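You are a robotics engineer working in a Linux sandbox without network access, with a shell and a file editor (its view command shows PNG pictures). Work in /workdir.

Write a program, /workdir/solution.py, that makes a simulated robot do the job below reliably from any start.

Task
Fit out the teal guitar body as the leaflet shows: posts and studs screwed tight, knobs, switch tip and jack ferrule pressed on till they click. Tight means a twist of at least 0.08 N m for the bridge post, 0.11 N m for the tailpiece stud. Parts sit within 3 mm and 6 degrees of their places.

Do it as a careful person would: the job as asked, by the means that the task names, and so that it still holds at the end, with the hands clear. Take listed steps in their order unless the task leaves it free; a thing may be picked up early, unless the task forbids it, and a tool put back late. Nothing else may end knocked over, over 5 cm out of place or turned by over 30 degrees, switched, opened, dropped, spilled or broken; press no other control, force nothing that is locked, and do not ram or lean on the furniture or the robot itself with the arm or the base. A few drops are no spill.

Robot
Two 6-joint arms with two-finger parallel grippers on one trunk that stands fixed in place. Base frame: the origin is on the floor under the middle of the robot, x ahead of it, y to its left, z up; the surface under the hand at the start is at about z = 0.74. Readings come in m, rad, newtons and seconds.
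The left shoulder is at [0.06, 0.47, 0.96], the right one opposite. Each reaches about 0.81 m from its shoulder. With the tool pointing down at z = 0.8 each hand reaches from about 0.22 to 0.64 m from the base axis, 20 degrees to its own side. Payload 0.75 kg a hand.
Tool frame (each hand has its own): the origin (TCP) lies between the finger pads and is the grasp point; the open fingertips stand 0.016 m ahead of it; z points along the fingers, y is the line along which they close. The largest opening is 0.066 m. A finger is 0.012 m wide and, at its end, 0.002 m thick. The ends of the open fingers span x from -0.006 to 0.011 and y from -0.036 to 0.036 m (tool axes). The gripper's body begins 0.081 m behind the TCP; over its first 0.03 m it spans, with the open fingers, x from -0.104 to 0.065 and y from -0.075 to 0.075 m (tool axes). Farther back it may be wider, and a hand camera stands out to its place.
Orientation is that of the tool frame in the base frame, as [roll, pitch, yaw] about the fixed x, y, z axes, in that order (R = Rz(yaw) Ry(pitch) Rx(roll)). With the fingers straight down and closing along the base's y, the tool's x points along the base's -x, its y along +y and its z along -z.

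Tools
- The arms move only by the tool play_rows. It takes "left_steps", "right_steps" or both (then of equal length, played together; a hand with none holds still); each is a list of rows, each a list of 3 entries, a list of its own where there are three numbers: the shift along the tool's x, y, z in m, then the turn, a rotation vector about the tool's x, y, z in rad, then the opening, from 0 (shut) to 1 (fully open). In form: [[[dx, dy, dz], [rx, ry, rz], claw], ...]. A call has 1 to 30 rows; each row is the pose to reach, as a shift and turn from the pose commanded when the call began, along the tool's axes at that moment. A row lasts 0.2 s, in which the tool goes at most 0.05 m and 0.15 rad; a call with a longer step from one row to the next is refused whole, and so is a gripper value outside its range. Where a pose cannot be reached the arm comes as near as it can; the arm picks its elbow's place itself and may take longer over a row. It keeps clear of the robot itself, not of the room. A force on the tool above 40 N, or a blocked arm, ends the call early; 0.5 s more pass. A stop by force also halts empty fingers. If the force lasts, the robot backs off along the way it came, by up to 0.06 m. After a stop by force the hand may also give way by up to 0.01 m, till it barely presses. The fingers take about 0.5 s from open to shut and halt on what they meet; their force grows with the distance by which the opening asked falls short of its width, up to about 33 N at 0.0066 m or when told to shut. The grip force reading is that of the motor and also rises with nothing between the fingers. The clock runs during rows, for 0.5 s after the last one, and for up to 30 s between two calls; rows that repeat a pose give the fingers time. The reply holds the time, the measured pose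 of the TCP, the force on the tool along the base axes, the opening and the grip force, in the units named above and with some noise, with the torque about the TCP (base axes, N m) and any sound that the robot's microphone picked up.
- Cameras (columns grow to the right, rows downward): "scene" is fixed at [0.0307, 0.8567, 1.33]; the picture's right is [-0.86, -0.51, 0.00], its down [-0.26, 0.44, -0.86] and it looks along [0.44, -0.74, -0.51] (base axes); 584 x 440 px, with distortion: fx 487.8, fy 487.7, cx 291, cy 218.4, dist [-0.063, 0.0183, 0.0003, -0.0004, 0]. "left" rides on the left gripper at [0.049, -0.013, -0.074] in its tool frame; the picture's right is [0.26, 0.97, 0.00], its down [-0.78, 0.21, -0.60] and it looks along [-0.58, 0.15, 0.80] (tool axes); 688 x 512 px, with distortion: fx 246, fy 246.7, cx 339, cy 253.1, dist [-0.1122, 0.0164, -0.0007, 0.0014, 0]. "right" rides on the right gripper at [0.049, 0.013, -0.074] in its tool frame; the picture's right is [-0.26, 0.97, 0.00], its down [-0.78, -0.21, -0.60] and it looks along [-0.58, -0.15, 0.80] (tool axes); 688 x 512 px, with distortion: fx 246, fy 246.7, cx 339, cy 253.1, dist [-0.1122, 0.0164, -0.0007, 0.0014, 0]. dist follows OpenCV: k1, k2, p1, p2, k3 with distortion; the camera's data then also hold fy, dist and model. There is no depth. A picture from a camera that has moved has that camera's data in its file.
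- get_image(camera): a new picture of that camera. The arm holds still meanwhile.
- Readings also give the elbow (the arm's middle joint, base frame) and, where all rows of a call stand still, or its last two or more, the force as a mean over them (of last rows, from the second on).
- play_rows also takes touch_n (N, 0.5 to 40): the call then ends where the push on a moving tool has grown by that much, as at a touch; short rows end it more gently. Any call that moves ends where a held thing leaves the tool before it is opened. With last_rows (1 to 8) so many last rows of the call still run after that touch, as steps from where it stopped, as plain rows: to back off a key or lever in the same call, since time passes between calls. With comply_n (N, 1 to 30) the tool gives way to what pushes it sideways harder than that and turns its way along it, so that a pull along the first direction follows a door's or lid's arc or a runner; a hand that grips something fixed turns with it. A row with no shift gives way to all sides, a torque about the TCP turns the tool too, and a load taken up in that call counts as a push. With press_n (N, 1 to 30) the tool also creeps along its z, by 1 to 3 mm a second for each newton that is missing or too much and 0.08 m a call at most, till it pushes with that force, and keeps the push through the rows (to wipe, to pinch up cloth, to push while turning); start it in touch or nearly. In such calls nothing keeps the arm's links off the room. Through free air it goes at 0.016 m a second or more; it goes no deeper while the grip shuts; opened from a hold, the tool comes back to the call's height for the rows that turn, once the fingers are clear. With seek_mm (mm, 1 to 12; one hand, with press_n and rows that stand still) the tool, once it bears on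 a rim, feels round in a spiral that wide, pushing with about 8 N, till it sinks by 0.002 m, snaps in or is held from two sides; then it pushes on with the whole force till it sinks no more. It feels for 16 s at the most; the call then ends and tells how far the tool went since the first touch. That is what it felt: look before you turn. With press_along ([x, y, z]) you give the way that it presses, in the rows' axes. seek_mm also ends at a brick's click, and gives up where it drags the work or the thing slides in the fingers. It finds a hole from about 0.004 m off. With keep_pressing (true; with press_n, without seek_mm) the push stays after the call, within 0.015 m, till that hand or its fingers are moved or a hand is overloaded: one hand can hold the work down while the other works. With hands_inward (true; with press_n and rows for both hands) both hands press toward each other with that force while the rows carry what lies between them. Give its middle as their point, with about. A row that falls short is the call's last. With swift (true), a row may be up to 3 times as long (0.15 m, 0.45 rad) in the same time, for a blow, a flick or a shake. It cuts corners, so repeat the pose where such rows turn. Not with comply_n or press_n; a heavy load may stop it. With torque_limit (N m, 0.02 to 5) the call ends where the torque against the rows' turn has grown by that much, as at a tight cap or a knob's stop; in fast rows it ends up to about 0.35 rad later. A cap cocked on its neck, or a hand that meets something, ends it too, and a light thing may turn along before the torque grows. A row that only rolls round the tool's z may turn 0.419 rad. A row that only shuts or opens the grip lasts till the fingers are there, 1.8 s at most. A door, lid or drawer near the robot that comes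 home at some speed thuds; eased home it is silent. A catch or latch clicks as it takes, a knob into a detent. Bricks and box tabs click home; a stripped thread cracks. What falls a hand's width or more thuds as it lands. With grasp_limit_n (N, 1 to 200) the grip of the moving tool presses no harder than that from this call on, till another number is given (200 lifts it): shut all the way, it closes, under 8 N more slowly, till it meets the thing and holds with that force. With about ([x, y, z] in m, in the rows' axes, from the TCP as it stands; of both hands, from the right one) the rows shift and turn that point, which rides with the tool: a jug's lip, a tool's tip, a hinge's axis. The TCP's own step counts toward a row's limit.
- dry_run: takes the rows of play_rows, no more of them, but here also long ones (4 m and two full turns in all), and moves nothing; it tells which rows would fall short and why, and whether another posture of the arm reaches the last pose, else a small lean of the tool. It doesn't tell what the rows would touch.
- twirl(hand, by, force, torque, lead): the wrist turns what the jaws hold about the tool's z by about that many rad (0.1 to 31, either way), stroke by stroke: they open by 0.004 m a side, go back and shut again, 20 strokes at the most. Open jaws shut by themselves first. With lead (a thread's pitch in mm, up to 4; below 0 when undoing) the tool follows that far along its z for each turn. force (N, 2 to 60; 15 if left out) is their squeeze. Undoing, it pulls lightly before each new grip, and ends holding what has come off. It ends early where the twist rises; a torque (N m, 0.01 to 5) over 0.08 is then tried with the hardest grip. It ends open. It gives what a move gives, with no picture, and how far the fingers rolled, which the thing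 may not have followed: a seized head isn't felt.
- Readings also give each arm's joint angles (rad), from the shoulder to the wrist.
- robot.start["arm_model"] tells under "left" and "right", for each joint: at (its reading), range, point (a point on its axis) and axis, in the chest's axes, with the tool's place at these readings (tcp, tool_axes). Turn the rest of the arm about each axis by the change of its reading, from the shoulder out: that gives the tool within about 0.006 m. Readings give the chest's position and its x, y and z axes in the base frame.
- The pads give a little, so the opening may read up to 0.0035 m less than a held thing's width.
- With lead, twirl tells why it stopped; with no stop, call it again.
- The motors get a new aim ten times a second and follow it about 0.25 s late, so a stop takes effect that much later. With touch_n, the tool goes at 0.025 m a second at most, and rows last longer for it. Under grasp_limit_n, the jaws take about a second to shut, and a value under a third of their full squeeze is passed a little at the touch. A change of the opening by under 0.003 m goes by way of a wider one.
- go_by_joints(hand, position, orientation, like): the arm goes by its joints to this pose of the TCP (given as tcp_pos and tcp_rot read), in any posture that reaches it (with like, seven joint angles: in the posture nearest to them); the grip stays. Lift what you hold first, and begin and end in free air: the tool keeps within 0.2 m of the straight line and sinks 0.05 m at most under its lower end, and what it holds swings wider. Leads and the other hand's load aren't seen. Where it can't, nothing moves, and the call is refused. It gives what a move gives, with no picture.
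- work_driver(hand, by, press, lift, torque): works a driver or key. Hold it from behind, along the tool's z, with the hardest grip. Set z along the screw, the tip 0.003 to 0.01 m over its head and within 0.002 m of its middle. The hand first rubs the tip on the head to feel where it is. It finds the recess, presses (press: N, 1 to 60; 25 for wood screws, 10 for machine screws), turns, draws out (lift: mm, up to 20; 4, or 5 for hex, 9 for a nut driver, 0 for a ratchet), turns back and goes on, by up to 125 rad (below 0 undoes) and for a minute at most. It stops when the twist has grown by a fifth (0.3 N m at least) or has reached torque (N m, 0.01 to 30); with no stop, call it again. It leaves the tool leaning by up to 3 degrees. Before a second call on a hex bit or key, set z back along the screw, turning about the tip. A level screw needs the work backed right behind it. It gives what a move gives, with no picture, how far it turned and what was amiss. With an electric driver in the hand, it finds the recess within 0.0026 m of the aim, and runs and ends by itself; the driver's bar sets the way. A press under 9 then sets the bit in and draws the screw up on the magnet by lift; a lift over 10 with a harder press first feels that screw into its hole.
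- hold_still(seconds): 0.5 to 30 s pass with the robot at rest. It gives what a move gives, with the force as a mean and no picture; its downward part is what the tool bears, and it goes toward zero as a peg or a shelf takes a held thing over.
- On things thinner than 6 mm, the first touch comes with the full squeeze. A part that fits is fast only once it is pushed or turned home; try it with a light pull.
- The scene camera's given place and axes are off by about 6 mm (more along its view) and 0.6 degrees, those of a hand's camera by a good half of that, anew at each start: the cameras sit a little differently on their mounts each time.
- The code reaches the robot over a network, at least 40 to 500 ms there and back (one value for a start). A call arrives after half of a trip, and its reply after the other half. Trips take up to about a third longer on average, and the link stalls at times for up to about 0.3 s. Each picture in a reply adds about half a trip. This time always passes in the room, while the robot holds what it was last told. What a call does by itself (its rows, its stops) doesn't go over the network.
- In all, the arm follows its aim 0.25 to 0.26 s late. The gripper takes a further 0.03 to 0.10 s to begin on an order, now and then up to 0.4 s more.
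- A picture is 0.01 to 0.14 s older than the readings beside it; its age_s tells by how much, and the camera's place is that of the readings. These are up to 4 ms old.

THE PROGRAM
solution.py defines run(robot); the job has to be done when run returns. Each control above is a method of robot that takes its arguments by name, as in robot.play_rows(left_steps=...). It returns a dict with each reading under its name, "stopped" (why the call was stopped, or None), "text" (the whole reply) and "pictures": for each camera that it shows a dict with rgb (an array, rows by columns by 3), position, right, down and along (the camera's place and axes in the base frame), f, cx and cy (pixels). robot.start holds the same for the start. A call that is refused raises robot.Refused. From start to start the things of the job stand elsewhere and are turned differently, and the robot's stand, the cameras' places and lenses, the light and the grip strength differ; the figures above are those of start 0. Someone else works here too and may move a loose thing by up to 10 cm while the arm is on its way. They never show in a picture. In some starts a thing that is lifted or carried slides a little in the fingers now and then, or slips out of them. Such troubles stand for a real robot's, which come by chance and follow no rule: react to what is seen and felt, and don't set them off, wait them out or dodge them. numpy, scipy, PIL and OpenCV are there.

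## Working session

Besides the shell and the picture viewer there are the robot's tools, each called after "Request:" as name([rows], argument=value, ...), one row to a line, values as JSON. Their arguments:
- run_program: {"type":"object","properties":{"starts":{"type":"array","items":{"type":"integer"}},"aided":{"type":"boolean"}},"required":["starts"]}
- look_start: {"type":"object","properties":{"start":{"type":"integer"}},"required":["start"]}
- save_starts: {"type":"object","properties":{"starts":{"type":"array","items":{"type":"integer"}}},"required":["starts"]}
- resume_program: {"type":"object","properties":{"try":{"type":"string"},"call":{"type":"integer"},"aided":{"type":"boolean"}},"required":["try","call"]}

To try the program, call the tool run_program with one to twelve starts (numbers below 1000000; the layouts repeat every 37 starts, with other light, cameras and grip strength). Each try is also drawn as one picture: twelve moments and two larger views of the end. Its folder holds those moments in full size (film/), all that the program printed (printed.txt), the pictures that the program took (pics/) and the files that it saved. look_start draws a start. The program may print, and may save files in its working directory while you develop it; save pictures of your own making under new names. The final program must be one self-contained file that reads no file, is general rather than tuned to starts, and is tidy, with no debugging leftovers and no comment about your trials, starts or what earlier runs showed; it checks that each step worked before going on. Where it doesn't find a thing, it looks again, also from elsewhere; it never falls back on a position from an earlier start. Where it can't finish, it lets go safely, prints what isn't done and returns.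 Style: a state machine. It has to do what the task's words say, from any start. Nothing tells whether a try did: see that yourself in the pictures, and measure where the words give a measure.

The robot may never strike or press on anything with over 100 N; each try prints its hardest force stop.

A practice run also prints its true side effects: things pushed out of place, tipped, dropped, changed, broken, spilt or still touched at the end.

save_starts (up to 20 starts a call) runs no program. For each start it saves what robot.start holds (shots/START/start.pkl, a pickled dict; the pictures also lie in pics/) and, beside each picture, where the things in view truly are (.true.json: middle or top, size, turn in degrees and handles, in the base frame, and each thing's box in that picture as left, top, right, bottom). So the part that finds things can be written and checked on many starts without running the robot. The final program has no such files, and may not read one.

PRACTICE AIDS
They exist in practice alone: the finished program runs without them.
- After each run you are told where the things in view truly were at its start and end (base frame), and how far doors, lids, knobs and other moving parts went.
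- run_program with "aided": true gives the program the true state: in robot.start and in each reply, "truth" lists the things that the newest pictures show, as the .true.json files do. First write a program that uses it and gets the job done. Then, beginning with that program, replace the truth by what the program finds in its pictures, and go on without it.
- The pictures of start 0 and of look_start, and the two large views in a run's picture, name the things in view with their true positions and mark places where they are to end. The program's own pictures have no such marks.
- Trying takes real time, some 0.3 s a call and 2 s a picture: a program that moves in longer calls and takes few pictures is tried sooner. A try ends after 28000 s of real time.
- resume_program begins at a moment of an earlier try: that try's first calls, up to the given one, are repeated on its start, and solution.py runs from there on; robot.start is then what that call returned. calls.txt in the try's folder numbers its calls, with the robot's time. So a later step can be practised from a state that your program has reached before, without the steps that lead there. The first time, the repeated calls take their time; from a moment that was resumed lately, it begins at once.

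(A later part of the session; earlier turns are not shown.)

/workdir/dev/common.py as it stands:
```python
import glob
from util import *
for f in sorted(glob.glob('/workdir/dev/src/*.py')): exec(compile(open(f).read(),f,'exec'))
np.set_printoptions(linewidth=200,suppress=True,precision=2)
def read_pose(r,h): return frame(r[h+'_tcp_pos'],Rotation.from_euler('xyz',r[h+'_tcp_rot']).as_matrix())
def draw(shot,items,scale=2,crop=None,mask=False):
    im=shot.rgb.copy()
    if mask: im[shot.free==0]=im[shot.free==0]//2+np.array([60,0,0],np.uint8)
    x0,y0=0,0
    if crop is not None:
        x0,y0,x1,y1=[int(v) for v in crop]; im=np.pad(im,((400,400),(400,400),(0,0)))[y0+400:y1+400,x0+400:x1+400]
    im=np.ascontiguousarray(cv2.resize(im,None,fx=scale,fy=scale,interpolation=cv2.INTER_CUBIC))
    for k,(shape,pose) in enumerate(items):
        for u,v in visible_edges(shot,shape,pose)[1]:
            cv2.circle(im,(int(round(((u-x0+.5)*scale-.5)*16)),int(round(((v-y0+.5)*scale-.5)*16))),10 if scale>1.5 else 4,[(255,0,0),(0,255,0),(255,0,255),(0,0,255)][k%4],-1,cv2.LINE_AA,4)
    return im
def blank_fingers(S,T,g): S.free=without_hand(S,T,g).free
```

```bash
cd /workdir/dev; cat src/b_vis.py
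```

```text
# ---------------------------------------------------------------- pictures and edges

# A picture's channels are brightness, red against green, and yellow against blue. An edge may name
# the change of colour that is met on crossing it to its left (into a counter-clockwise loop).
CHANNELS = np.array([[1 / 3, 1 / 3, 1 / 3], [1, -1, 0], [0.5, 0.5, -1]], np.float32)
ANY, DARKER, BRIGHTER = np.zeros(3), np.array([-1.0, 0, 0]), np.array([1.0, 0, 0])
TEALER = np.array([-0.3, -0.8, -0.52])


class Shot:
    """A picture with its lens, the place of its camera and the pixels that the fingers leave free."""

    def __init__(self, picture):
        self.rgb = np.ascontiguousarray(picture["rgb"], np.uint8)
        self.image = self.rgb.astype(np.float32) @ CHANNELS.T
        self.focal = np.array([picture["f"], picture.get("fy", picture["f"])], float)
        self.centre = np.array([picture["cx"], picture["cy"]], float)
        self.lens = np.array(picture.get("dist", np.zeros(5)), float)
        self.free = np.pad(np.ones(np.subtract(self.rgb.shape[:2], 6), np.uint8), 3)
        self.camera = np.eye(4)

    def without(self, clouds, border=3):
        """A copy in which the pixels behind some convex clouds of points count as hidden."""
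        shot = copy(self)
        shot.free = self.free.copy()
        for points in clouds:
            hull = cv2.convexHull(np.clip(self.project(points), -3000, 3000).round().astype(np.int32))
            cv2.fillConvexPoly(shot.free, hull, 0)
            cv2.polylines(shot.free, [hull], True, 0, 2 * border)
        return shot

    def pixels(self, local):
        """Projects points that are given in the camera's frame."""
        depth = np.maximum(local[..., 2], MM)
        x, y = local[..., 0] / depth, local[..., 1] / depth
        r = np.minimum(x * x + y * y, 6)
        k1, k2, p1, p2, k3 = self.lens
        gain = 1 + r * (k1 + r * (k2 + r * k3))
        u, v = np.clip(x, -3, 3), np.clip(y, -3, 3)
        return np.stack([x * gain + 2 * p1 * u * v + p2 * (r + 2 * u * u),
                         y * gain + p1 * (r + 2 * v * v) + 2 * p2 * u * v], -1) * self.focal + self.centre

    def project(self, points):
        return self.pixels((points - self.camera[:3, 3]) @ self.camera[:3, :3])

    def shows(self, pixels):
        return sample(self.free, pixels, cv2.INTER_NEAREST) > 0

    def contour(self, points, tangents):
        """Pixels of edge points, their unit normals, and the length in pixels that each stands for."""
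        pixels = self.project(points)
        along = (self.project(points + 0.1 * tangents) - pixels) * 10
        length = norm(along, axis=-1) + 1e-9
        return pixels, np.stack([along[..., 1], -along[..., 0]], -1) / length[..., None], length

    def find_edges(self, pixels, normals, changes, reach):
        """For each pixel the offset along its normal to the likeliest edge, and that edge's strength."""
        offsets = np.arange(-reach - 2, reach + 2.01, 0.5)
        across = pixels[:, None] + normals[:, None] * offsets[:, None]
        along = np.c_[-normals[:, 1], normals[:, 0]][:, None]
        profile = sum(sample(self.image, across + k * along, cv2.INTER_CUBIC) for k in (-1, 0, 1)) / 3
        slope = 2 * gaussian_filter1d(profile, 1.2, axis=1, order=1)
        signed = np.maximum((slope * changes[:, None]).sum(2), 0)
        strength = np.where(changes.any(1)[:, None], signed, norm(slope, axis=2))
        before, here, after = strength[:, :-2], strength[:, 1:-1], strength[:, 2:]
        offsets = offsets[1:-1]
        nearness = np.exp(-0.8 * (offsets / reach) ** 2) * (abs(offsets) <= reach)
        score = np.sqrt(here) * (here >= before) * (here > after) * nearness
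        best = np.arange(len(pixels)), score.argmax(1)
        a, b, c = before[best], here[best], after[best]
        fraction = np.clip(0.5 * (a - c) / (a - 2 * b + c - 1e-6), -0.5, 0.5)
        return offsets[best[1]] + 0.5 * fraction, b * (score[best] > 0)


def sample(image, pixels, method=cv2.INTER_LINEAR):
    """The image's values at an array of pixel positions."""
    flat = np.clip(pixels.reshape(-1, 2), -9, 2000).astype(np.float32)
    padded = np.pad(flat, ((0, 256 - len(flat) % 256), (0, 0))).reshape(-1, 256, 2)
    values = cv2.remap(image, padded, None, method, borderMode=cv2.BORDER_REPLICATE)
    return values.reshape(-1, *image.shape[2:])[:len(flat)].reshape(*pixels.shape[:-1], *image.shape[2:])


class Shape:
    """A rigid thing as edges and upright solids.

    A row of the edge table holds a point, its tangent (as long as the spacing), a colour change and a weight.
    """

    RAY_STEPS = np.array([0.8, 1.6, 2.6, 4, 5.5, 7, 9, 11, 13.5, 16, 19, 23, 28, 34, 42]) * MM

    def __init__(self, spacing=1.5):
        self.spacing, self.lowest = spacing, -np.inf
        self.table = np.zeros((0, 10))
        self.cones, self.boxes = [], []
        self.corners = np.zeros((0, 3))

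    @staticmethod
    def rows(points, tangents, weight, change=ANY):
        count = len(points)
        return np.c_[points * MM, np.broadcast_to(tangents * MM, (count, 3)),
                     np.tile(change, (count, 1)), np.full(count, float(weight))][:count * (weight > 0)]

    def line_rows(self, start, end, weight, change=ANY):
        start, end = np.array(start, float), np.array(end, float)
        count = max(2, round(norm(end - start) / self.spacing))
        shares = (np.arange(count)[:, None] + 0.8) / (count + 0.6)
        return self.rows(start + shares * (end - start), (end - start) / count, weight, change)

    def line(self, start, end, weight=1.0, change=ANY):
        self.table = np.r_[self.table, self.line_rows(start, end, weight, change)]
        return self

    def loop(self, corners, z, weight=1.0, change=ANY):
        for start, end in zip(corners, np.roll(corners, -1, 0)):
            self.line((*start, z), (*end, z), weight, change)
        return self

    def circle(self, radius, z, at=(0, 0), weight=1.0, change=ANY):
        count = max(12, round(2 * np.pi * radius / min(self.spacing, 2)))
        angles = np.arange(count) * 2 * np.pi / count
        ring = radius * np.c_[np.cos(angles), np.sin(angles), 0 * angles]
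        tangents = np.cross(UP, ring) * 2 * np.pi / count
        self.table = np.r_[self.table, self.rows(ring + (*at, z), tangents, weight, change)]
        self.corners = np.r_[self.corners, (ring + (*at, z)) * MM]
        return self

    def cone(self, radii, heights, at=(0, 0), weights=(1, 1, 1)):
        """The weights are those of the lower rim, the sides and the upper rim."""
        radii = np.broadcast_to(radii, 2)
        self.cones.append((*at, *radii, *heights, weights[1]))
        return self.circle(radii[0], heights[0], at, weights[0]).circle(radii[1], heights[1], at, weights[2])

    def box(self, size, heights, at=(0, 0), weights=(1, 1, 1)):
        corners = rectangle(size, at)
        self.boxes.append((*at, size[0] / 2, size[1] / 2, *heights))
        for corner in corners:
            self.line((*corner, heights[0]), (*corner, heights[1]), weights[1])
            self.corners = np.r_[self.corners, np.array([(*corner, z) for z in heights]) * MM]
        return self.loop(corners, heights[0], weights[0]).loop(corners, heights[1], weights[2])

    def above(self, z):
        """A copy without the edges below a height."""
        shape = copy(self)
        shape.lowest = z * MM
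        return shape

    def evened(self):
        """A copy in which the lower edges count as much as the upper ones, for a part that lies anyhow."""
        shape = copy(self)
        shape.table = np.c_[self.table[:, :9], np.where(self.table[:, 9] > 0.15, np.ceil(self.table[:, 9]), 0.2)]
        shape.cones = [(*cone[:6], np.ceil(cone[6])) for cone in self.cones]
        return shape

    def solids(self, pose):
        """The corners of each convex piece."""
        ring = np.array([(np.cos(angle), np.sin(angle), 0) for angle in np.arange(12) * np.pi / 6])
        for cx, cy, r0, r1, z0, z1, _ in self.cones:
            yield apply(pose, np.r_[r0 * ring + (cx, cy, z0), r1 * ring + (cx, cy, z1)] * MM)
        for cx, cy, hx, hy, z0, z1 in self.boxes:
            yield apply(pose, np.array(list(product((cx - hx, cx + hx), (cy - hy, cy + hy), (z0, z1)))) * MM)

    def holds(self, points, margin=-0.15):
        """Whether points lie in the solid, grown by a margin in mm."""
        x, y, z = np.moveaxis(points / MM, -1, 0)
        inside = np.zeros(x.shape, bool)
        for cx, cy, r0, r1, z0, z1, _ in self.cones:
            radius = r0 + (r1 - r0) * (z - z0) / (z1 - z0) + margin
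            inside |= (z > z0 - margin) & (z < z1 + margin) & (np.hypot(x - cx, y - cy) < radius)
        for cx, cy, hx, hy, z0, z1 in self.boxes:
            inside |= ((z > z0 - margin) & (z < z1 + margin)
                       & (abs(x - cx) < hx + margin) & (abs(y - cy) < hy + margin))
        return inside

    def hides(self, points, eye, margin=-0.15):
        towards = (eye - points) / norm(eye - points, axis=1, keepdims=True)
        return self.holds(points[:, None] + towards[:, None] * self.RAY_STEPS[:, None], margin).any(1)

    def outlines(self, eye):
        """The sides of the cones as they appear from the eye."""
        rows = []
        for cx, cy, r0, r1, z0, z1, weight in self.cones:
            ex, ey, ez = eye / MM - (cx, cy, z0)
            cosine = (r0 + (r1 - r0) * ez / (z1 - z0)) / (np.hypot(ex, ey) + 1e-6)
            for side in (-1, 1) if abs(cosine) < 1 and weight else ():
                angle = np.arctan2(ey, ex) + side * np.arccos(cosine)
                c, s = np.cos(angle), np.sin(angle)
                rows.append(self.line_rows((cx + r0 * c, cy + r0 * s, z0), (cx + r1 * c, cy + r1 * s, z1), weight))
        return rows

    def edges(self, eye):
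        table = np.concatenate([self.table] + self.outlines(eye))
        return table[~self.hides(table[:, :3], eye) & (table[:, 2] > self.lowest)]


def rectangle(size, at=(0, 0)):
    return np.array([[1, 1], [-1, 1], [-1, -1], [1, -1]]) * np.divide(size, 2) + at


@dataclass
class Fit:
    pose: np.ndarray
    support: float = 0.0        # the share of the model's visible edges that the picture confirms
    length: float = 0.0         # the length of those visible edges in pixels
    information: np.ndarray = field(default_factory=lambda: np.zeros((6, 6)))

    @property
    def evidence(self):
        """How far the support stands out from chance."""
        return (self.support - 0.25) * np.sqrt(self.length)


def visible_edges(shot, shape, pose):
    """Points, pixels, normals, colour changes and weights of the edges that the shot should show."""
    table = shape.edges(apply(inverse(pose), shot.camera[:3, 3]))
    points = apply(pose, table[:, :3])
    pixels, normals, length = shot.contour(points, table[:, 3:6] @ pose[:3, :3].T)
    keep = shot.shows(pixels)
    cells = np.unique(pixels // 3 @ (1, 4096), return_inverse=True)[1]
    crowding = np.maximum(1, np.bincount(cells, np.minimum(length, 2))[cells] / 4.5)
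    weights = table[:, 9] * np.minimum(length, 6) / crowding / 4
    return points[keep], pixels[keep], normals[keep], table[keep, 6:9], weights[keep]


def fit_shape(shots, shape, pose, prior, reaches=(5, 3, 2, 1.5), pivot=None):
    """Moves the shape onto the edges in the shots. The prior is the information about its first pose."""
    pivot = pose[:3, 3] if pivot is None else pivot
    twist, result = np.zeros(6), Fit(pose)
    for reach in reaches:
        now, rows = twisted(pose, twist, pivot), []
        for shot in shots:
            points, pixels, normals, changes, weights = visible_edges(shot, shape, now)
            if weights.sum() > 0.5:
                offsets, strength = shot.find_edges(pixels, normals, changes, reach)
                moved = shot.project(points[:, None] + np.eye(3) * 1e-5) - pixels[:, None]
                slope = (moved * normals[:, None]).sum(2) / 1e-5
                rows.append(np.c_[slope, np.cross(points - pivot - twist[:3], slope), offsets, weights, strength])
        if not rows:
            return Fit(pose)
        rows = np.concatenate(rows)
        slopes, offsets, weights = rows[:, :6], rows[:, 6], rows[:, 7]
        clear = rows[:, 8] ** 3 / (rows[:, 8] ** 3 + 5 ** 3)
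        step, spread = np.zeros(6), 0.3 * reach
        for width in (4 * spread, 2 * spread, spread, spread):
            trust = weights * clear / (1 + ((offsets - slopes @ step) / width) ** 2) ** 1.5
            information = (slopes.T * trust) @ slopes / spread ** 2
            step = np.linalg.solve(information + prior, (slopes.T * trust) @ offsets / spread ** 2 - prior @ twist)
        twist = twist + step
        confirmed = clear * np.exp(-((offsets - slopes @ step) / 0.9) ** 2)
        result = Fit(twisted(pose, twist, pivot), confirmed @ weights / weights.sum(), 4 * weights.sum(), information)
    return result


def search_shape(shots, shape, pose, prior, enough, tries=12, pivot=None):
    """Fits from the given pose and, until the support is enough, from others that the prior allows."""
    best, dice = Fit(pose), np.random.default_rng(0)
    scatter = dice.multivariate_normal(np.zeros(6), np.linalg.inv(prior), tries)
    for twist in np.r_[np.zeros((1, 6)), scatter]:
        fit = fit_shape(shots, shape, twisted(pose, twist, pivot), prior, (6, 4, 2.5, 1.5, 1.5), pivot)
        if fit.support > best.support + 0.02:
            best = fit
        if best.support > enough:
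            break
    return best


def looseness(shifts_mm, turns_deg, axes=np.eye(3)):
    """The information matrix of a pose that is uncertain by so much along and about the axes."""
    both = np.kron(np.eye(2), axes)
    spread = np.r_[np.broadcast_to(shifts_mm, 3) * MM, np.radians(np.broadcast_to(turns_deg, 3))]
    return both @ np.diag(1 / np.maximum(spread, 1e-6) ** 2) @ both.T


# ---------------------------------------------------------------- the fingers

FINGERTIP, FINGER_OFFSET, FULL_GAP = 16 * MM, 3.6 * MM, 66 * MM
# Convex pieces of the finger on the +y side, in mm from its pad's tip line.
FINGER_PIECES = [np.array(piece, float) for piece in (
    [(4.9, -0.2, 16), (-4.9, -0.2, 16), (4.9, 1.9, 16), (-4.9, 1.9, 16), (-29.5, 6.7, -52), (-28, 7, -57),
     (18.5, 4.3, -38), (15.6, 26, -38), (-20, 26, -52)],
    [(x, y, z) for y in (4.5, 25.5) for x, z in ((18.5, -37.5), (22.8, -41), (24.3, -46), (23, -52), (18, -57))],
    [(x, y, z) for x in (-17, 18.5) for y in (6.5, 26) for z in (-55, -72)])]


def finger_shape(gap):
    shape, pad = Shape(spacing=2.5), np.array([FINGER_OFFSET, gap / 2, 0]) / MM
    for start, end in (((4.87, -0.17, 16), (-4.87, -0.17, 16)), ((-4.87, -0.17, 16), (-23.2, 4.96, -34.4)),
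                       ((11.6, 17.1, -18.2), (4.87, 1.9, 16))):
        shape.line(pad + start, pad + end, change=DARKER)
        shape.line((pad + end) * (1, -1, 1), (pad + start) * (1, -1, 1), change=DARKER)
    return shape


def without_hand(shot, tool, gap):
    shares = np.linspace(0, 1, 9)[:, None, None, None]
    pieces = [apply(tool, (piece * MM + (FINGER_OFFSET, gap / 2, 0)) * (1, side, 1))
              for side in (1, -1) for piece in FINGER_PIECES]
    shot = shot.without([(shares * piece[:, None] + (1 - shares) * piece).reshape(-1, 3) for piece in pieces], 2)
    shot.free[int(0.88 * len(shot.free)):] = 0
    return shot
```

```bash
cd /workdir/dev; cat src/f_bench.py
```

```text
# ---------------------------------------------------------------- what is known of the bench

@dataclass(eq=False)
class Part:
    kind: Kind
    pose: np.ndarray
    step: Step = None       # set once the part is in its seat
    fast: bool = False      # whether it is home there
    sure: bool = False      # whether its loose pose was made out from several sides

    @property
    def middle(self):
        return apply(self.pose, self.kind.middle)

    @property
    def top(self):
        return np.concatenate(self.solids())[:, 2].max()

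    def solids(self):
        return list(self.kind.shape.solids(self.pose))


def tidied(kind, pose):
    """An almost upright pose made level; a lying round part turned so that its y is level."""
    if tilt_of(pose) < 0.1:
        return frame(apply(pose, kind.middle) - kind.middle, rot_z(yaw_of(pose)))
    if kind.period:
        return pose
    return frame(pose[:3, 3], rot_z(np.arctan2(pose[1, 2], pose[0, 2])) @ rot_y(tilt_of(pose)))


class Bench:
    """The body, the parts and the fixtures, as the cameras have found them."""

    # The kinds that are laid out on each side. Those of a group look alike.
    SIDES = {"left": ([GUARD], [WASHER], [VOLUME_KNOB, TONE_KNOB, FERRULE], [TIP]),
             "right": ([RACK], [RING], [BRIDGE, TAILPIECE], [BLACK_PICKUP, SILVER_PICKUP], [POST, STUD])}
    WRONG_COLOUR = 0.15

    def __init__(self, robot):
        self.readings = dict(robot.start)
        self.calibration = Calibration(frame((0.47, 0.08, FACE), rot_z(-np.pi / 2)))
        self.arms = [Arm(robot, self.readings, self.calibration, name) for name in self.SIDES]
        self.parts, self.decoys = [], []
        self.fixtures = []      # convex clouds of points

    @property
    def body(self):
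        return self.calibration.body()

    def missing(self, kind):
        return max(1, sum(step.kind is kind for step in LEAFLET)) - sum(part.kind is kind for part in self.parts)

    def floors(self, points):
        """The height of the table or of the body's face under some points."""
        return np.where(depth_in_body(apply(inverse(self.body), points)) > 0, FACE, TABLE)

    def reach(self, point):
        """The nearer arm, and a pose that points at a point as steeply as that arm can."""
        arm = min(self.arms, key=lambda each: norm(point - each.linkage.shoulder))
        beyond = norm((point - arm.linkage.shoulder)[:2]) - 0.574
        return arm, arm.over(point, lean=0.85 * max(0, beyond) / (arm.linkage.HAND + FINGERTIP))

    def solids(self, but=None):
        return [solid for part in self.parts if part is not but for solid in part.solids()]

    def relief(self, but=None):
        relief = Relief()
        relief.fill(apply(self.body, BODY.rim * MM), FACE)
        for pocket in POCKETS:
            relief.fill(apply(self.body, np.c_[pocket, np.zeros(4)] * MM), FACE - POCKET_DEPTH * MM)
        for solid in [*BODY.solids(self.body), *self.fixtures, *self.solids(but)]:
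            relief.add(solid)
        return relief

    def add_leaflet(self, shots):
        stand = find_leaflet(shots, self.body)
        self.fixtures.append(apply(stand, np.array(list(product((0, 150), (-214, 214), [3]))) * MM))
        for up in range(0, 300, 15):
            strip = [on_leaflet(*corner) - (5 * MM, 0, 0) for corner in product((-217, 217), (up, up + 15))]
            self.fixtures.append(apply(stand, np.array(strip)))

    def learn(self, arm, fit):
        """Improves the calibration by a fit of the body. All that was placed by means of the old one moves along."""
        old, new = copy(self.calibration), self.calibration
        new.learn(arm, arm.read(), inverse(arm.pose) @ fit.pose, fit.information)

        def drift(point):
            if self.floors(point[None])[0] == FACE:
                return new.body() @ inverse(old.body())
            seer = self.arms[int(point[1] < 0)]
            tool = seer.over(np.array([min(point[0], 0.56), point[1], 0.9]))
            change = new.true_pose(seer, tool) @ inverse(old.true_pose(seer, tool))
            return twisted(np.eye(4), np.r_[(apply(change, point) - point)[:2], 0, 0, 0, yaw_of(change)], point)

        for part in self.parts + self.decoys:
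            part.pose = drift(part.middle) @ part.pose
        self.fixtures = [apply(drift(solid.mean(0)), solid) for solid in self.fixtures]

    def find_body(self, arm):
        """Finds the body with an arm whose errors are not known yet."""
        fit = search_body(arm.look(), self.body, arm.pose[:3, 3])
        if fit.support > 0.7:
            self.learn(arm, fit)
        return fit.support > 0.7

    def look(self, arm, reaches=(4, 2.5, 1.5, 1.5)):
        """Takes a shot, and improves the calibration by what it shows of the body, which may have been nudged."""
        shot, pivot = arm.look(), arm.pose[:3, 3]
        clear = shot.without([solid for solid in self.solids() if solid[:, 2].max() > FACE])
        prior = np.linalg.inv(25 * self.calibration.doubt(arm, arm.read()))
        fit = fit_shape([clear], BODY, self.body, prior, reaches, pivot)
        if fit.support < 0.65 and fit.length > 200:
            moved = search_shape([clear], BODY, self.body, looseness((5, 5, 0.3), (0.1, 0.1, 1.5)), 0.75, 20)
            if moved.support < 0.5:
                moved = search_body(clear, self.body, pivot)
            if moved.support > max(0.7, fit.support + 0.2) and moved.length > 200:
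                self.calibration.loosen_body(5 * MM + apart(moved.pose, self.body))
                fit = fit_shape([clear], BODY, moved.pose, prior, reaches, pivot)
        if fit.support > 0.65 and fit.length > 200:
            self.learn(arm, fit)
            shot.camera = arm.pose @ arm.mount
        return shot

    def doubt(self, shots, kind, pose, relief):
        """What speaks against a part at a pose: a wrong colour, and something else in its room."""
        buried, misfit = relief.buries(apply(pose, kind.filling) + 2 * MM * UP), colour_misfit(shots, kind, pose)
        return 2 * misfit + 50 * max(0, misfit - self.WRONG_COLOUR) + 2 * buried + 8 * buried ** 2

    def unexplained(self, shots, fixtures):
        """The shots without what is known already."""
        known = [*apply(self.body, np.array(BODY.walls)), *BODY.solids(self.body), *self.solids(), *fixtures]
        return [shot.without(known, 1) for shot in shots]

    def gather(self, shots, patch, kinds):
        """Adds the parts of some kinds that clearly stand where such parts are laid out."""
        relief, sightings = self.relief(), []
        rough, fine = looseness((3, 3, 1), (0.3, 0.3, 3)), looseness((1, 1, 0.3), (0.1, 0.1, 0.5))
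        for kind in kinds:
            rest = self.unexplained(shots, self.fixtures if kind.shelf == TABLE else [])
            for guess in spot_upright(rest, patch, kind, kind.shelf) + spot_upright(shots, patch, kind, kind.shelf):
                pose = fit_shape(shots, kind.shape, guess, rough, (3, 2, 1.5)).pose
                fits = [fit_shape([shot], kind.shape, pose, fine, (3, 2, 1.5)) for shot in shots]
                support = sum(fit.support * fit.length for fit in fits) / max(80, sum(fit.length for fit in fits))
                merit = support / kind.support - self.doubt(shots, kind, pose, relief)
                if merit > 0.68:
                    sightings.append((merit, Part(kind, tidied(kind, pose))))
        for _, part in sorted(sightings, key=lambda sighting: -sighting[0]):
            if self.missing(part.kind) and all(apart(part.pose, other.pose) > 15 * MM for other in self.parts):
                self.parts.append(part)

    def weigh(self, shots, kind, guesses, evidence):
        """The credible fits of a part that may lie anyhow, best first."""
        relief, shape, fits = self.relief(), kind.shape.evened(), []
        for guess in guesses:
            fit = fit_shape(shots, shape, guess, looseness((4, 4, 6), 10), (8, 5, 3, 2, 1.5), apply(guess, kind.middle))
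            middle = apply(fit.pose, kind.middle)[None]
            perched = relief.buries(middle + UP * (self.floors(middle) + MM - middle[0, 2]))
            doubt = self.doubt(shots, kind, fit.pose, relief) + 0.2 * tilt_of(fit.pose) + 1.2 * perched
            known = any(decoy.kind is kind and norm(decoy.middle - middle) < 4 * MM
                        and decoy.pose[:3, 2] @ fit.pose[:3, 2] > 0.9 for decoy in self.decoys)
            if fit.support > 0.39 + 0.07 * doubt and fit.evidence > evidence + 2 * doubt and not known:
                fits.append((fit.evidence / (2 + doubt), fit))
        return [fit for _, fit in sorted(fits, key=lambda pair: -pair[0])]

    def suspects(self, shots, patch, kind):
        """Fits of a part that may lie anywhere, even on other things."""
        guesses, relief = [], self.relief()
        for some in (self.unexplained(shots, self.fixtures), shots):
            guesses += spot_fallen(some, kind, relief)[:70]
            guesses += [pose for floor in {TABLE, FACE, kind.shelf} for pose in spot_upright(some, patch, kind, floor)]
        return self.weigh(shots, kind, guesses, 2.8)

    def confirm(self, shot, part):
        """Corrects a loose part's pose by a close shot; tells whether it is there."""
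        kind, lying = part.kind, tilt_of(part.pose) > 0.1
        prior = looseness((3, 3, 1), 1.5 if lying else (0.3, 0.3, 2))
        shape = kind.shape.evened() if lying else kind.shape
        fit = search_shape([shot], shape, part.pose, prior, 0.85 * kind.support, 20, part.middle)
        there = (fit.support > 0.5 * kind.support if part.sure else
                 fit.support > 0.75 * kind.support and colour_misfit([shot], kind, fit.pose) < self.WRONG_COLOUR)
        if there:
            part.pose = tidied(kind, fit.pose)
        return there

    def examine(self, shots, part):
        """The fit of a part where it should sit, unless there is a clearly better one round about."""
        kind, others = part.kind, [solid for solid in self.solids(but=part) if solid[:, 2].max() > part.top + 3 * MM]
        shape = kind.shape.above((FACE - part.pose[2, 3]) / MM - 0.5)
        shots = [shot.without(others, 1) for shot in shots]
        seated = search_shape(shots, shape, part.pose, looseness((0.6, 0.6, 1), 0.7), kind.support, 4, part.middle)
        best = search_shape(shots, shape, part.pose, looseness((2.5, 2.5, 4), 6), kind.support, 25, part.middle)
        return best if best.support > seated.support + 0.1 else seated

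    def gauge(self, shots, step):
        """How many mm over its home a screw stands. Its bushing holds it upright, so only the height is left free."""
        kind, seat, fits = step.kind, self.body @ step.seat(), []
        for height in range(-2, 9, 2):
            shape, pose = kind.shape.above(step.entry - step.home - height - 0.5), shifted(seat, height * MM * UP)
            fits.append(fit_shape(shots, shape, pose, looseness((0.02, 0.02, 2), 0.02), (3, 2, 1.5, 1.5)))
        return (max(fits, key=lambda fit: fit.support).pose - seat)[2, 3] / MM
```

```bash
cd /workdir/dev; cat src/d_parts.py
```

```text
# ---------------------------------------------------------------- the parts

@dataclass
class Grip:
    """Where the fingertips go on a part (mm), its width there, and the heading of the tool's x."""
    point: tuple
    width: float
    heading: float = 0.0
    cost: float = 0.0
    seats: bool = True          # whether the part can be seated when held so


@dataclass(eq=False)
class Kind:
    name: str
    shape: Shape
    face: float                 # the height in mm of the level edges by which it is spotted
    period: float               # the turn after which it looks the same; 0 for a round part
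    grips: list
    support: float              # the share of its edges that a clear sighting confirms
    light: tuple = (0, 9)       # the range of its brightness against its surroundings
    yellow: tuple = (-9, 9)     # the range of its yellowness
    shelf: float = TABLE        # the height on which it is laid out
    squeeze: float = 200        # the hardest grip in N; a thin part would spring from a full one
    waists: tuple = ()          # the heights and widths in mm by which a stepped part can be gripped when it lies

    @cached_property
    def height(self):
        return self.shape.corners[:, 2].max()

    @cached_property
    def radius(self):
        return norm(self.shape.corners[:, :2], axis=1).max()

    @cached_property
    def middle(self):
        return UP * self.height / 2

    @cached_property
    def filling(self):
        """Points all through the solid."""
        corners = self.shape.corners
        points = np.random.default_rng(0).uniform(corners.min(0), corners.max(0), (1500, 3))
        return points[self.shape.holds(points, -0.4)][:250]

    @cached_property
    def cloud(self):
        """Points on the edges and within, close enough that no pin fits between them."""
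        points = np.r_[self.shape.corners, self.shape.table[:, :3], self.filling]
        return points[np.unique(points // (4 * MM), axis=0, return_index=True)[1]]

    @cached_property
    def turns(self):
        """The turns that leave it as it was."""
        return np.array([spun(angle) for angle in np.arange(0, 2 * np.pi - 1e-6, self.period or np.pi / 12)])

    def attitudes(self):
        """Turns that bring each of its distinct sides to the top."""
        for tilt in np.radians(np.arange(0, 181, 15)):
            count = 2 * round(np.sin(tilt) * self.period / np.radians(30))
            for turn in np.linspace(0, self.period, max(1, count), endpoint=False):
                yield rot_y(tilt) @ rot_z(turn)


def pickup_shape(dot_weight):
    shape = Shape().box((37.6, 69.6), (0, 24), weights=(0.4, 0.4, 0)).loop(rectangle((36.4, 67.8)), 24.8)
    for x in (-9, 9):
        for y in np.arange(-2.5, 3) * 10.3:
            shape.circle(2.35, 25, (x, y), dot_weight)
    return shape


def ring_shape():
    shape, outside, window = Shape(), rectangle((46.7, 89.7)), rectangle((39.2, 71.2))
    for side in (1, -1):
        shape.box((3.75, 89.7), (0, 8), (side * 21.475, 0), (0, 0, 0))
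        shape.box((46.7, 9.25), (0, 8), (0, side * 40.225), (0, 0, 0))
    for corner in outside:
        shape.line((*corner, 0), (*corner, 8), 0.4)
    return shape.loop(outside, 8).loop(outside, 0, 0.4).loop(window, 8).loop(window, 0, 0.4)


def bridge_shape():
    shape = Shape().box((12.9, 91.2), (0, 9.9), weights=(0.3, 0.3, 1))
    for k in np.arange(-2.5, 3):
        shape.box((5.7, 8.9), (9.9, 11), (1.4 * k, 10.25 * k), (0.4, 0, 0.2))
        shape.box((1.5, 6), (11, 13), (1.4 * k, 10.25 * k), (0, 0, 0))
    return shape.circle(3.2, 9.9, (0, 37), 2).circle(3.2, 9.9, (0, -37), 2)


def tailpiece_shape():
    shape = Shape().box((16.8, 101.7), (0, 4.1), weights=(1, 1, 0.7))
    shape.box((17.5, 58), (4.1, 9.3), weights=(0.2, 0.3, 0.5)).box((13, 54), (9.3, 11.5), weights=(0, 0, 0))
    return shape.circle(4.9, 4.1, (0, 41)).circle(4.9, 4.1, (0, -41))


def guard_shape():
    outline = [(-72.1, 23.7), (-75.6, 3.6), (-76.9, -6.3), (-76, -12.6), (-72.9, -18.2), (-66.3, -21.5), (-57.1, -21.8),
               (-47.1, -19.7), (-37.2, -17.3), (-25.7, -16), (-14.2, -15.5), (-2.8, -16.1), (8.6, -17.4), (20.1, -19.7),
               (31.5, -22), (42.9, -23.5), (54.3, -24.1), (64.3, -22.9), (70.3, -20.1), (74.9, -15.6), (77.3, -9.1),
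               (77.3, -2.1), (74.6, 7.7), (68.3, 23.7)]
    shape = Shape(spacing=2).box((154, 47.5), (0, 2.9), weights=(0, 0, 0)).loop(outline, 3, change=BRIGHTER)
    return shape.circle(2.6, 3, (-55, 2.5), 2).circle(2.6, 3, (55, -2.5), 2)


def knob_shape():
    shape = Shape().cone((12.3, 11.45), (0, 14.2), weights=(0.7, 1, 0.8)).circle(3.2, 0, weight=2)
    return shape.cone(7.6, (14.2, 15.3), weights=(0, 0, 1))


def post_shape():
    shape = Shape().cone(3.8, (0, 11.5), weights=(0.2, 0.5, 0)).cone(9.6, (11.5, 18.6), weights=(0.2, 0.3, 1))
    return shape.cone(2.2, (18.6, 29.1), weights=(0, 0.7, 0.7))


def stud_shape():
    shape = Shape().cone(3.9, (0, 16.6), weights=(0.5, 1, 0))
    return shape.cone(8.4, (16.6, 30.7), weights=(1, 1, 0)).circle(8.2, 30.8)


def ferrule_shape():
    shape = Shape().cone(6, (0, 11.3), weights=(0.2, 0.3, 0))
    return shape.cone(9.6, (11.3, 20), weights=(0.2, 0.3, 1)).circle(2.9, 20, change=DARKER)


class TipShape(Shape):
    """A cone under a dome."""

    RADIUS, CENTRE = 5.4, 13 * UP

    def __init__(self):
        super().__init__()
        self.cone((4.3, self.RADIUS), (0, 13), weights=(1, 1, 0)).cone((self.RADIUS, 2), (13, 18), weights=(0, 0, 0))

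    def outlines(self, eye):
        sight = (eye / MM - self.CENTRE) / norm(eye / MM - self.CENTRE)
        normals = around(1, 24)[:, :2] @ np.linalg.svd(sight[None])[2][1:]
        normals = self.RADIUS * normals[normals[:, 2] > -0.2]
        return super().outlines(eye) + [self.rows(self.CENTRE + normals, np.cross(sight, normals) * np.pi / 12, 1)]


def washer_shape():
    return Shape().cone(16.7, (0, 1.6), weights=(0.2, 0, 1)).circle(6.4, 1.6)


def rack_shape():
    shape = Shape(spacing=3).box((34, 170), (0, 20), weights=(0.3, 0, 0.4))
    for y in (-66, -22, 22, 66):
        shape.circle(4.2, 20, (0, y), 2, DARKER)
    return shape


def tray_shape():
    """The tray with its holders, in the frame of the pickguard that lies on it."""
    shape = Shape().box((172, 142), (-17, -11), (0, -40)).box((11, 64), (-11, 0), (-36, -2))
    shape.box((11, 64), (-11, 0), (36, -2)).cone(12, (-11, 3), (53, -80))
    return shape.cone(4, (-11, 5), (0, -80)).cone(9, (-11, -1), (-58, -80))


def bar_grips(width, z, offset):
    return [Grip((0, y, z), width, np.pi / 2, abs(y) / 20) for y in (0, -offset, offset)]


SILVERY, GOLDEN = (-9, 0.17), (0.33, 9)
POST = Kind("bridge post", post_shape(), 18.6, 0, [Grip((0, 0, 12.5), 19)], 0.75, yellow=SILVERY,
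            waists=((15, 19), (4, 7.6)))
STUD = Kind("tailpiece stud", stud_shape(), 31, 0, [Grip((0, 0, 20), 17)], 0.75, yellow=GOLDEN,
            waists=((23.5, 17), (7, 7.8)))
FERRULE = Kind("jack ferrule", ferrule_shape(), 20, 0, [Grip((0, 0, 16), 20)], 0.75, yellow=SILVERY,
               waists=((15.5, 20), (4, 12)))
TIP = Kind("switch tip", TipShape(), 13, 0, [Grip((0, 0, 6), 10)], 0.72, (0.75, 9), (-9, 0.35))
VOLUME_KNOB = Kind("amber knob", knob_shape(), 14.75, 0, [Grip((0, 0, 4), 24)], 0.75, yellow=GOLDEN)
TONE_KNOB = Kind("black knob", knob_shape(), 14.75, 0, [Grip((0, 0, 4), 24)], 0.75, (0, 0.8), (-9, 0.25))
WASHER = Kind("switch washer", washer_shape(), 1.6, 0, [Grip((0, 0, -1.3), 33)], 0.8, (0.95, 9),
              shelf=TABLE + 16 * MM, squeeze=7.5)
GUARD = Kind("pickguard", guard_shape(), 3, 2 * np.pi, [Grip((-12, 4, -0.6), 39, turn) for turn in (0, np.pi)], 0.8,
             shelf=TABLE + 17 * MM)
BLACK_PICKUP = Kind("black pickup", pickup_shape(0.6), 25, np.pi, bar_grips(38, 17.5, 22), 0.65, (0, 0.6))
SILVER_PICKUP = Kind("silver pickup", pickup_shape(0.1), 25, np.pi, bar_grips(38, 17.5, 22), 0.6, (0.7, 9), SILVERY)
RING = Kind("pickup ring", ring_shape(), 8, np.pi,
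            bar_grips(47, 2, 30) + [Grip((0, y, 2), 9, 0, 2, False) for y in (-40.3, 40.3)], 0.8, (0.85, 9))
BRIDGE = Kind("bridge", bridge_shape(), 9.9, np.pi, bar_grips(14, 2.5, 24), 0.75, yellow=(-9, 0.3))
TAILPIECE = Kind("tailpiece", tailpiece_shape(), 4.1, np.pi, bar_grips(18, 2.5, 20), 0.7, yellow=GOLDEN)
RACK = Kind("rack", rack_shape(), 20, np.pi, [], 0.7)
TRAY = tray_shape()


class Fixing(Enum):
    LAID = auto()       # it only lies in its place
    GUIDED = auto()     # it slides into or over something
    PRESSED = auto()
    SCREWED = auto()


@dataclass
class Thread:
    """The height (mm) of a screw's base where the thread begins, the twist (N m) that is tight, and how to turn it."""
    start: float
    torque: float
    grip: Grip
    pitch: float = 1.25


@dataclass(eq=False)
class Step:
    """A part's place on the body, and the heights (mm) of its base where it meets its seat and when it is home."""
    kind: Kind
    at: tuple
    entry: float
    home: float
    fixing: Fixing
    thread: Thread = None

    @property
    def leeway(self):
        """How many mm over its home a part may seem to stand that is in its seat but not fast yet."""
        return 2.7 + (self.thread.start - self.home if self.thread else 5 * (self.fixing is Fixing.PRESSED))

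    def seat(self, height=None):
        return frame(np.array([*self.at, self.home if height is None else height]) * MM)

    def standing(self, pose):
        """How many mm over its home the part stands at a pose in the body's frame; infinite if it is off its seat."""
        kind = self.kind
        x, y, z = (apply(pose, kind.middle) - apply(self.seat(), kind.middle)) / MM
        turn = abs(wrapped(yaw_of(pose), kind.period)) if kind.period else 0
        return z if np.hypot(x, y) < 2.6 and tilt_of(pose) < 0.1 and turn < 0.06 and z > -4 else np.inf


LEAFLET = [
    *(Step(POST, at, 0, -11.2, Fixing.SCREWED, Thread(-6, 0.08, Grip((0, 0, 14.2), 20))) for at in POST_HOLES),
    Step(TAILPIECE, np.mean(STUD_HOLES, 0), 0, 0, Fixing.LAID),
    *(Step(STUD, at, 4.6, -11.8, Fixing.SCREWED, Thread(-4, 0.11, Grip((0, 0, 26.5), 17))) for at in STUD_HOLES),
    Step(BRIDGE, np.mean(POST_HOLES, 0), 17.6, 6.7, Fixing.GUIDED),
    Step(BLACK_PICKUP, CAVITIES[0], 0, -15, Fixing.GUIDED),
    Step(SILVER_PICKUP, CAVITIES[1], 0, -15, Fixing.GUIDED),
    *(Step(RING, at, 9.5, 0, Fixing.GUIDED) for at in CAVITIES),
    Step(GUARD, np.mean(GUARD_PINS, 0), 5.9, 0, Fixing.GUIDED),
    Step(FERRULE, JACK_HOLE, 0, -11.5, Fixing.PRESSED),
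    Step(WASHER, SWITCH, 3.9, 0, Fixing.GUIDED),
    Step(TIP, SWITCH, 14.5, 5.7, Fixing.PRESSED),
    *(Step(TONE_KNOB, at, 11.5, 2.3, Fixing.PRESSED) for at in TONE_POTS),
    *(Step(VOLUME_KNOB, at, 11.5, 2.3, Fixing.PRESSED) for at in VOLUME_POTS),
]


# ---------------------------------------------------------------- spotting parts

class Patch:
    """A level rectangle of the room as a raster whose cells are a whole number of mm wide."""

    def __init__(self, low, high, coarseness=1):
        self.low, self.coarseness, self.cell = np.array(low, float), coarseness, coarseness * MM
        self.size = tuple(cv2.getOptimalDFTSize(round(n)) for n in (np.array(high) - low) / self.cell)

    def spectrum(self, shots, height):
        """The transform of the edges on which the shots agree at a height, as complex numbers of doubled direction."""
        fine = np.moveaxis(np.indices(np.multiply(self.size, self.coarseness)), 0, -1) - (self.coarseness - 1) / 2
        points = np.dstack([self.low + fine * MM, np.full(fine.shape[:2], height)]).astype(np.float32)
        total, weights = 0, 3.0
        for shot in shots:
            pixels, sight = shot.project(points), shot.camera[:3, 3] - points
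            seen = cv2.erode(shot.shows(pixels).astype(np.uint8), np.ones((3, 3)))
            weight = seen * (sight[..., 2] / (sight ** 2).sum(2)) ** 4
            image = cv2.GaussianBlur(sample(shot.image, pixels), (0, 0), 0.7)
            edges = ((cv2.Sobel(image, -1, 0, 1) / 8 + 1j * cv2.Sobel(image, -1, 1, 0) / 8) ** 2).sum(2)
            total = total + weight * edges / (abs(edges) + cv2.GaussianBlur(abs(edges), (0, 0), 2) + 4.0 ** 2)
            weights = weights + weight
        edges = (total / weights).reshape(self.size[0], self.coarseness, self.size[1], -1).mean((1, 3))
        return fft2((edges - 0.8 * gaussian_filter(edges, 4)).astype(np.complex64))

    def matches(self, spectra, points, tangents, weights, span):
        """For each turn of some edges, as seen from above, the map of how well they match."""
        for yaw in np.arange(0, span + 1e-6, 2.5 * self.cell / norm(points[:, :2], axis=1).max()):
            cells = (points @ rot_z(yaw).T / self.cell).round().astype(int)
            normals = (tangents[:, 1] - 1j * tangents[:, 0]) * np.exp(1j * yaw)
            template = np.zeros(self.size, np.complex64)
            np.add.at(template, (cells[:, 0], cells[:, 1]), weights * normals ** 2 / (abs(normals) + 1e-9))
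            template /= np.maximum(abs(template), self.cell)
            yield yaw, ifft2(spectra * fft2(template / abs(template).sum() ** 0.6).conj()).real

    def peaks(self, scores, count):
        """The cells and places of the highest peaks of a map."""
        cells = np.argwhere((scores == cv2.dilate(scores, np.ones((13, 13)))) & (scores > 0.1))
        cells = sorted(map(tuple, cells), key=lambda cell: -scores[cell])[:count]
        return [(cell, self.low + np.array(cell) * self.cell) for cell in cells]


def spot_upright(shots, patch, kind, floor):
    """The likeliest poses of parts of a kind that stand upright on a floor."""
    table = kind.shape.edges(UP)
    weights = table[:, 9] * (abs(table[:, 2] / MM - kind.face) < 0.6)
    spectrum = patch.spectrum(shots, floor + kind.face * MM)
    best, yaws = np.zeros(patch.size, np.float32), np.zeros(patch.size)
    for yaw, scores in patch.matches(spectrum, table[:, :3], table[:, 3:6], weights, kind.period):
        yaws[scores > best], best = yaw, np.maximum(best, scores)
    return [frame((*place, floor), rot_z(yaws[cell])) for cell, place in patch.peaks(best, 4 if kind.period else 8)]


def spot_fallen(shots, kind, relief):
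    """Likely poses of a part that may lie anyhow, best first. Its looks from all sides are matched to each shot."""
    coarseness = int(1 + kind.radius / 0.035)
    views = [(shot, Patch(shot.camera[:2, 3] - (0.09, 0.12), shot.camera[:2, 3] + (0.15, 0.12), coarseness), level)
             for shot in shots for level in np.linspace(TABLE, FACE, 3) + kind.height / 2]
    spectra, guesses = np.array([patch.spectrum([shot], level) for shot, patch, level in views]), []
    for attitude in kind.attitudes():
        table = kind.shape.evened().edges(kind.middle + attitude[2])
        points, tangents = (table[:, :3] - kind.middle) @ attitude.T, table[:, 3:6] @ attitude.T
        best, yaws = np.zeros(spectra.shape, np.float32), np.zeros(spectra.shape, np.float32)
        for yaw, scores in views[0][1].matches(spectra, points, tangents, table[:, 9], 2 * np.pi):
            yaws[scores > best], best = yaw, np.maximum(best, scores)
        for (shot, patch, level), scores, turns in zip(views, best, yaws):
            for cell, place in patch.peaks(scores, 2):
                sight = (shot.camera[:3, 3] - (*place, level)) / norm(shot.camera[:3, 3] - (*place, level))
                axes = rot(np.cross(UP, sight)) @ rot_z(turns[cell]) @ attitude
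                pose = frame((*place, level), axes) @ frame(-kind.middle)
                shifts = np.arange(-16, 17, 2)[:, None] * MM * sight
                lowest = np.argmax(relief.buries(apply(pose, kind.filling) + shifts[:, None]) < 0.05)
                if lowest:
                    guesses.append((scores[cell], shifted(pose, shifts[lowest])))
    return [pose for _, pose in sorted(guesses, key=lambda guess: -guess[0])]


def colour_at(shots, points):
    """The median colour of some points over the shots that show them."""
    colours = [sample(shot.image, pixels)[shot.shows(pixels)] for shot in shots for pixels in [shot.project(points)]]
    colours = np.concatenate(colours)
    return np.median(colours, axis=0) + (1, 0, 0) if len(colours) else np.array([1.0, 0, 0])


def colour_misfit(shots, kind, pose):
    """How far the colour at a pose lies outside the ranges of a kind."""
    outer = kind.filling[norm(kind.filling[:, :2], axis=1) > (0 if kind.period else 0.7 * kind.radius)]
    light, _, yellow = colour_at(shots, apply(pose, outer))
    beside = colour_at(shots, pose[:3, 3] + around(kind.radius + 15 * MM))[0]
    return sum(abs(value - np.clip(value, *limits))
               for value, limits in ((light / beside, kind.light), (yellow / light, kind.yellow)))
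```

```bash
cd /workdir/dev; python3 v.py 027_start74 37,40,200,204 1 2
```

```text
(no output)
```

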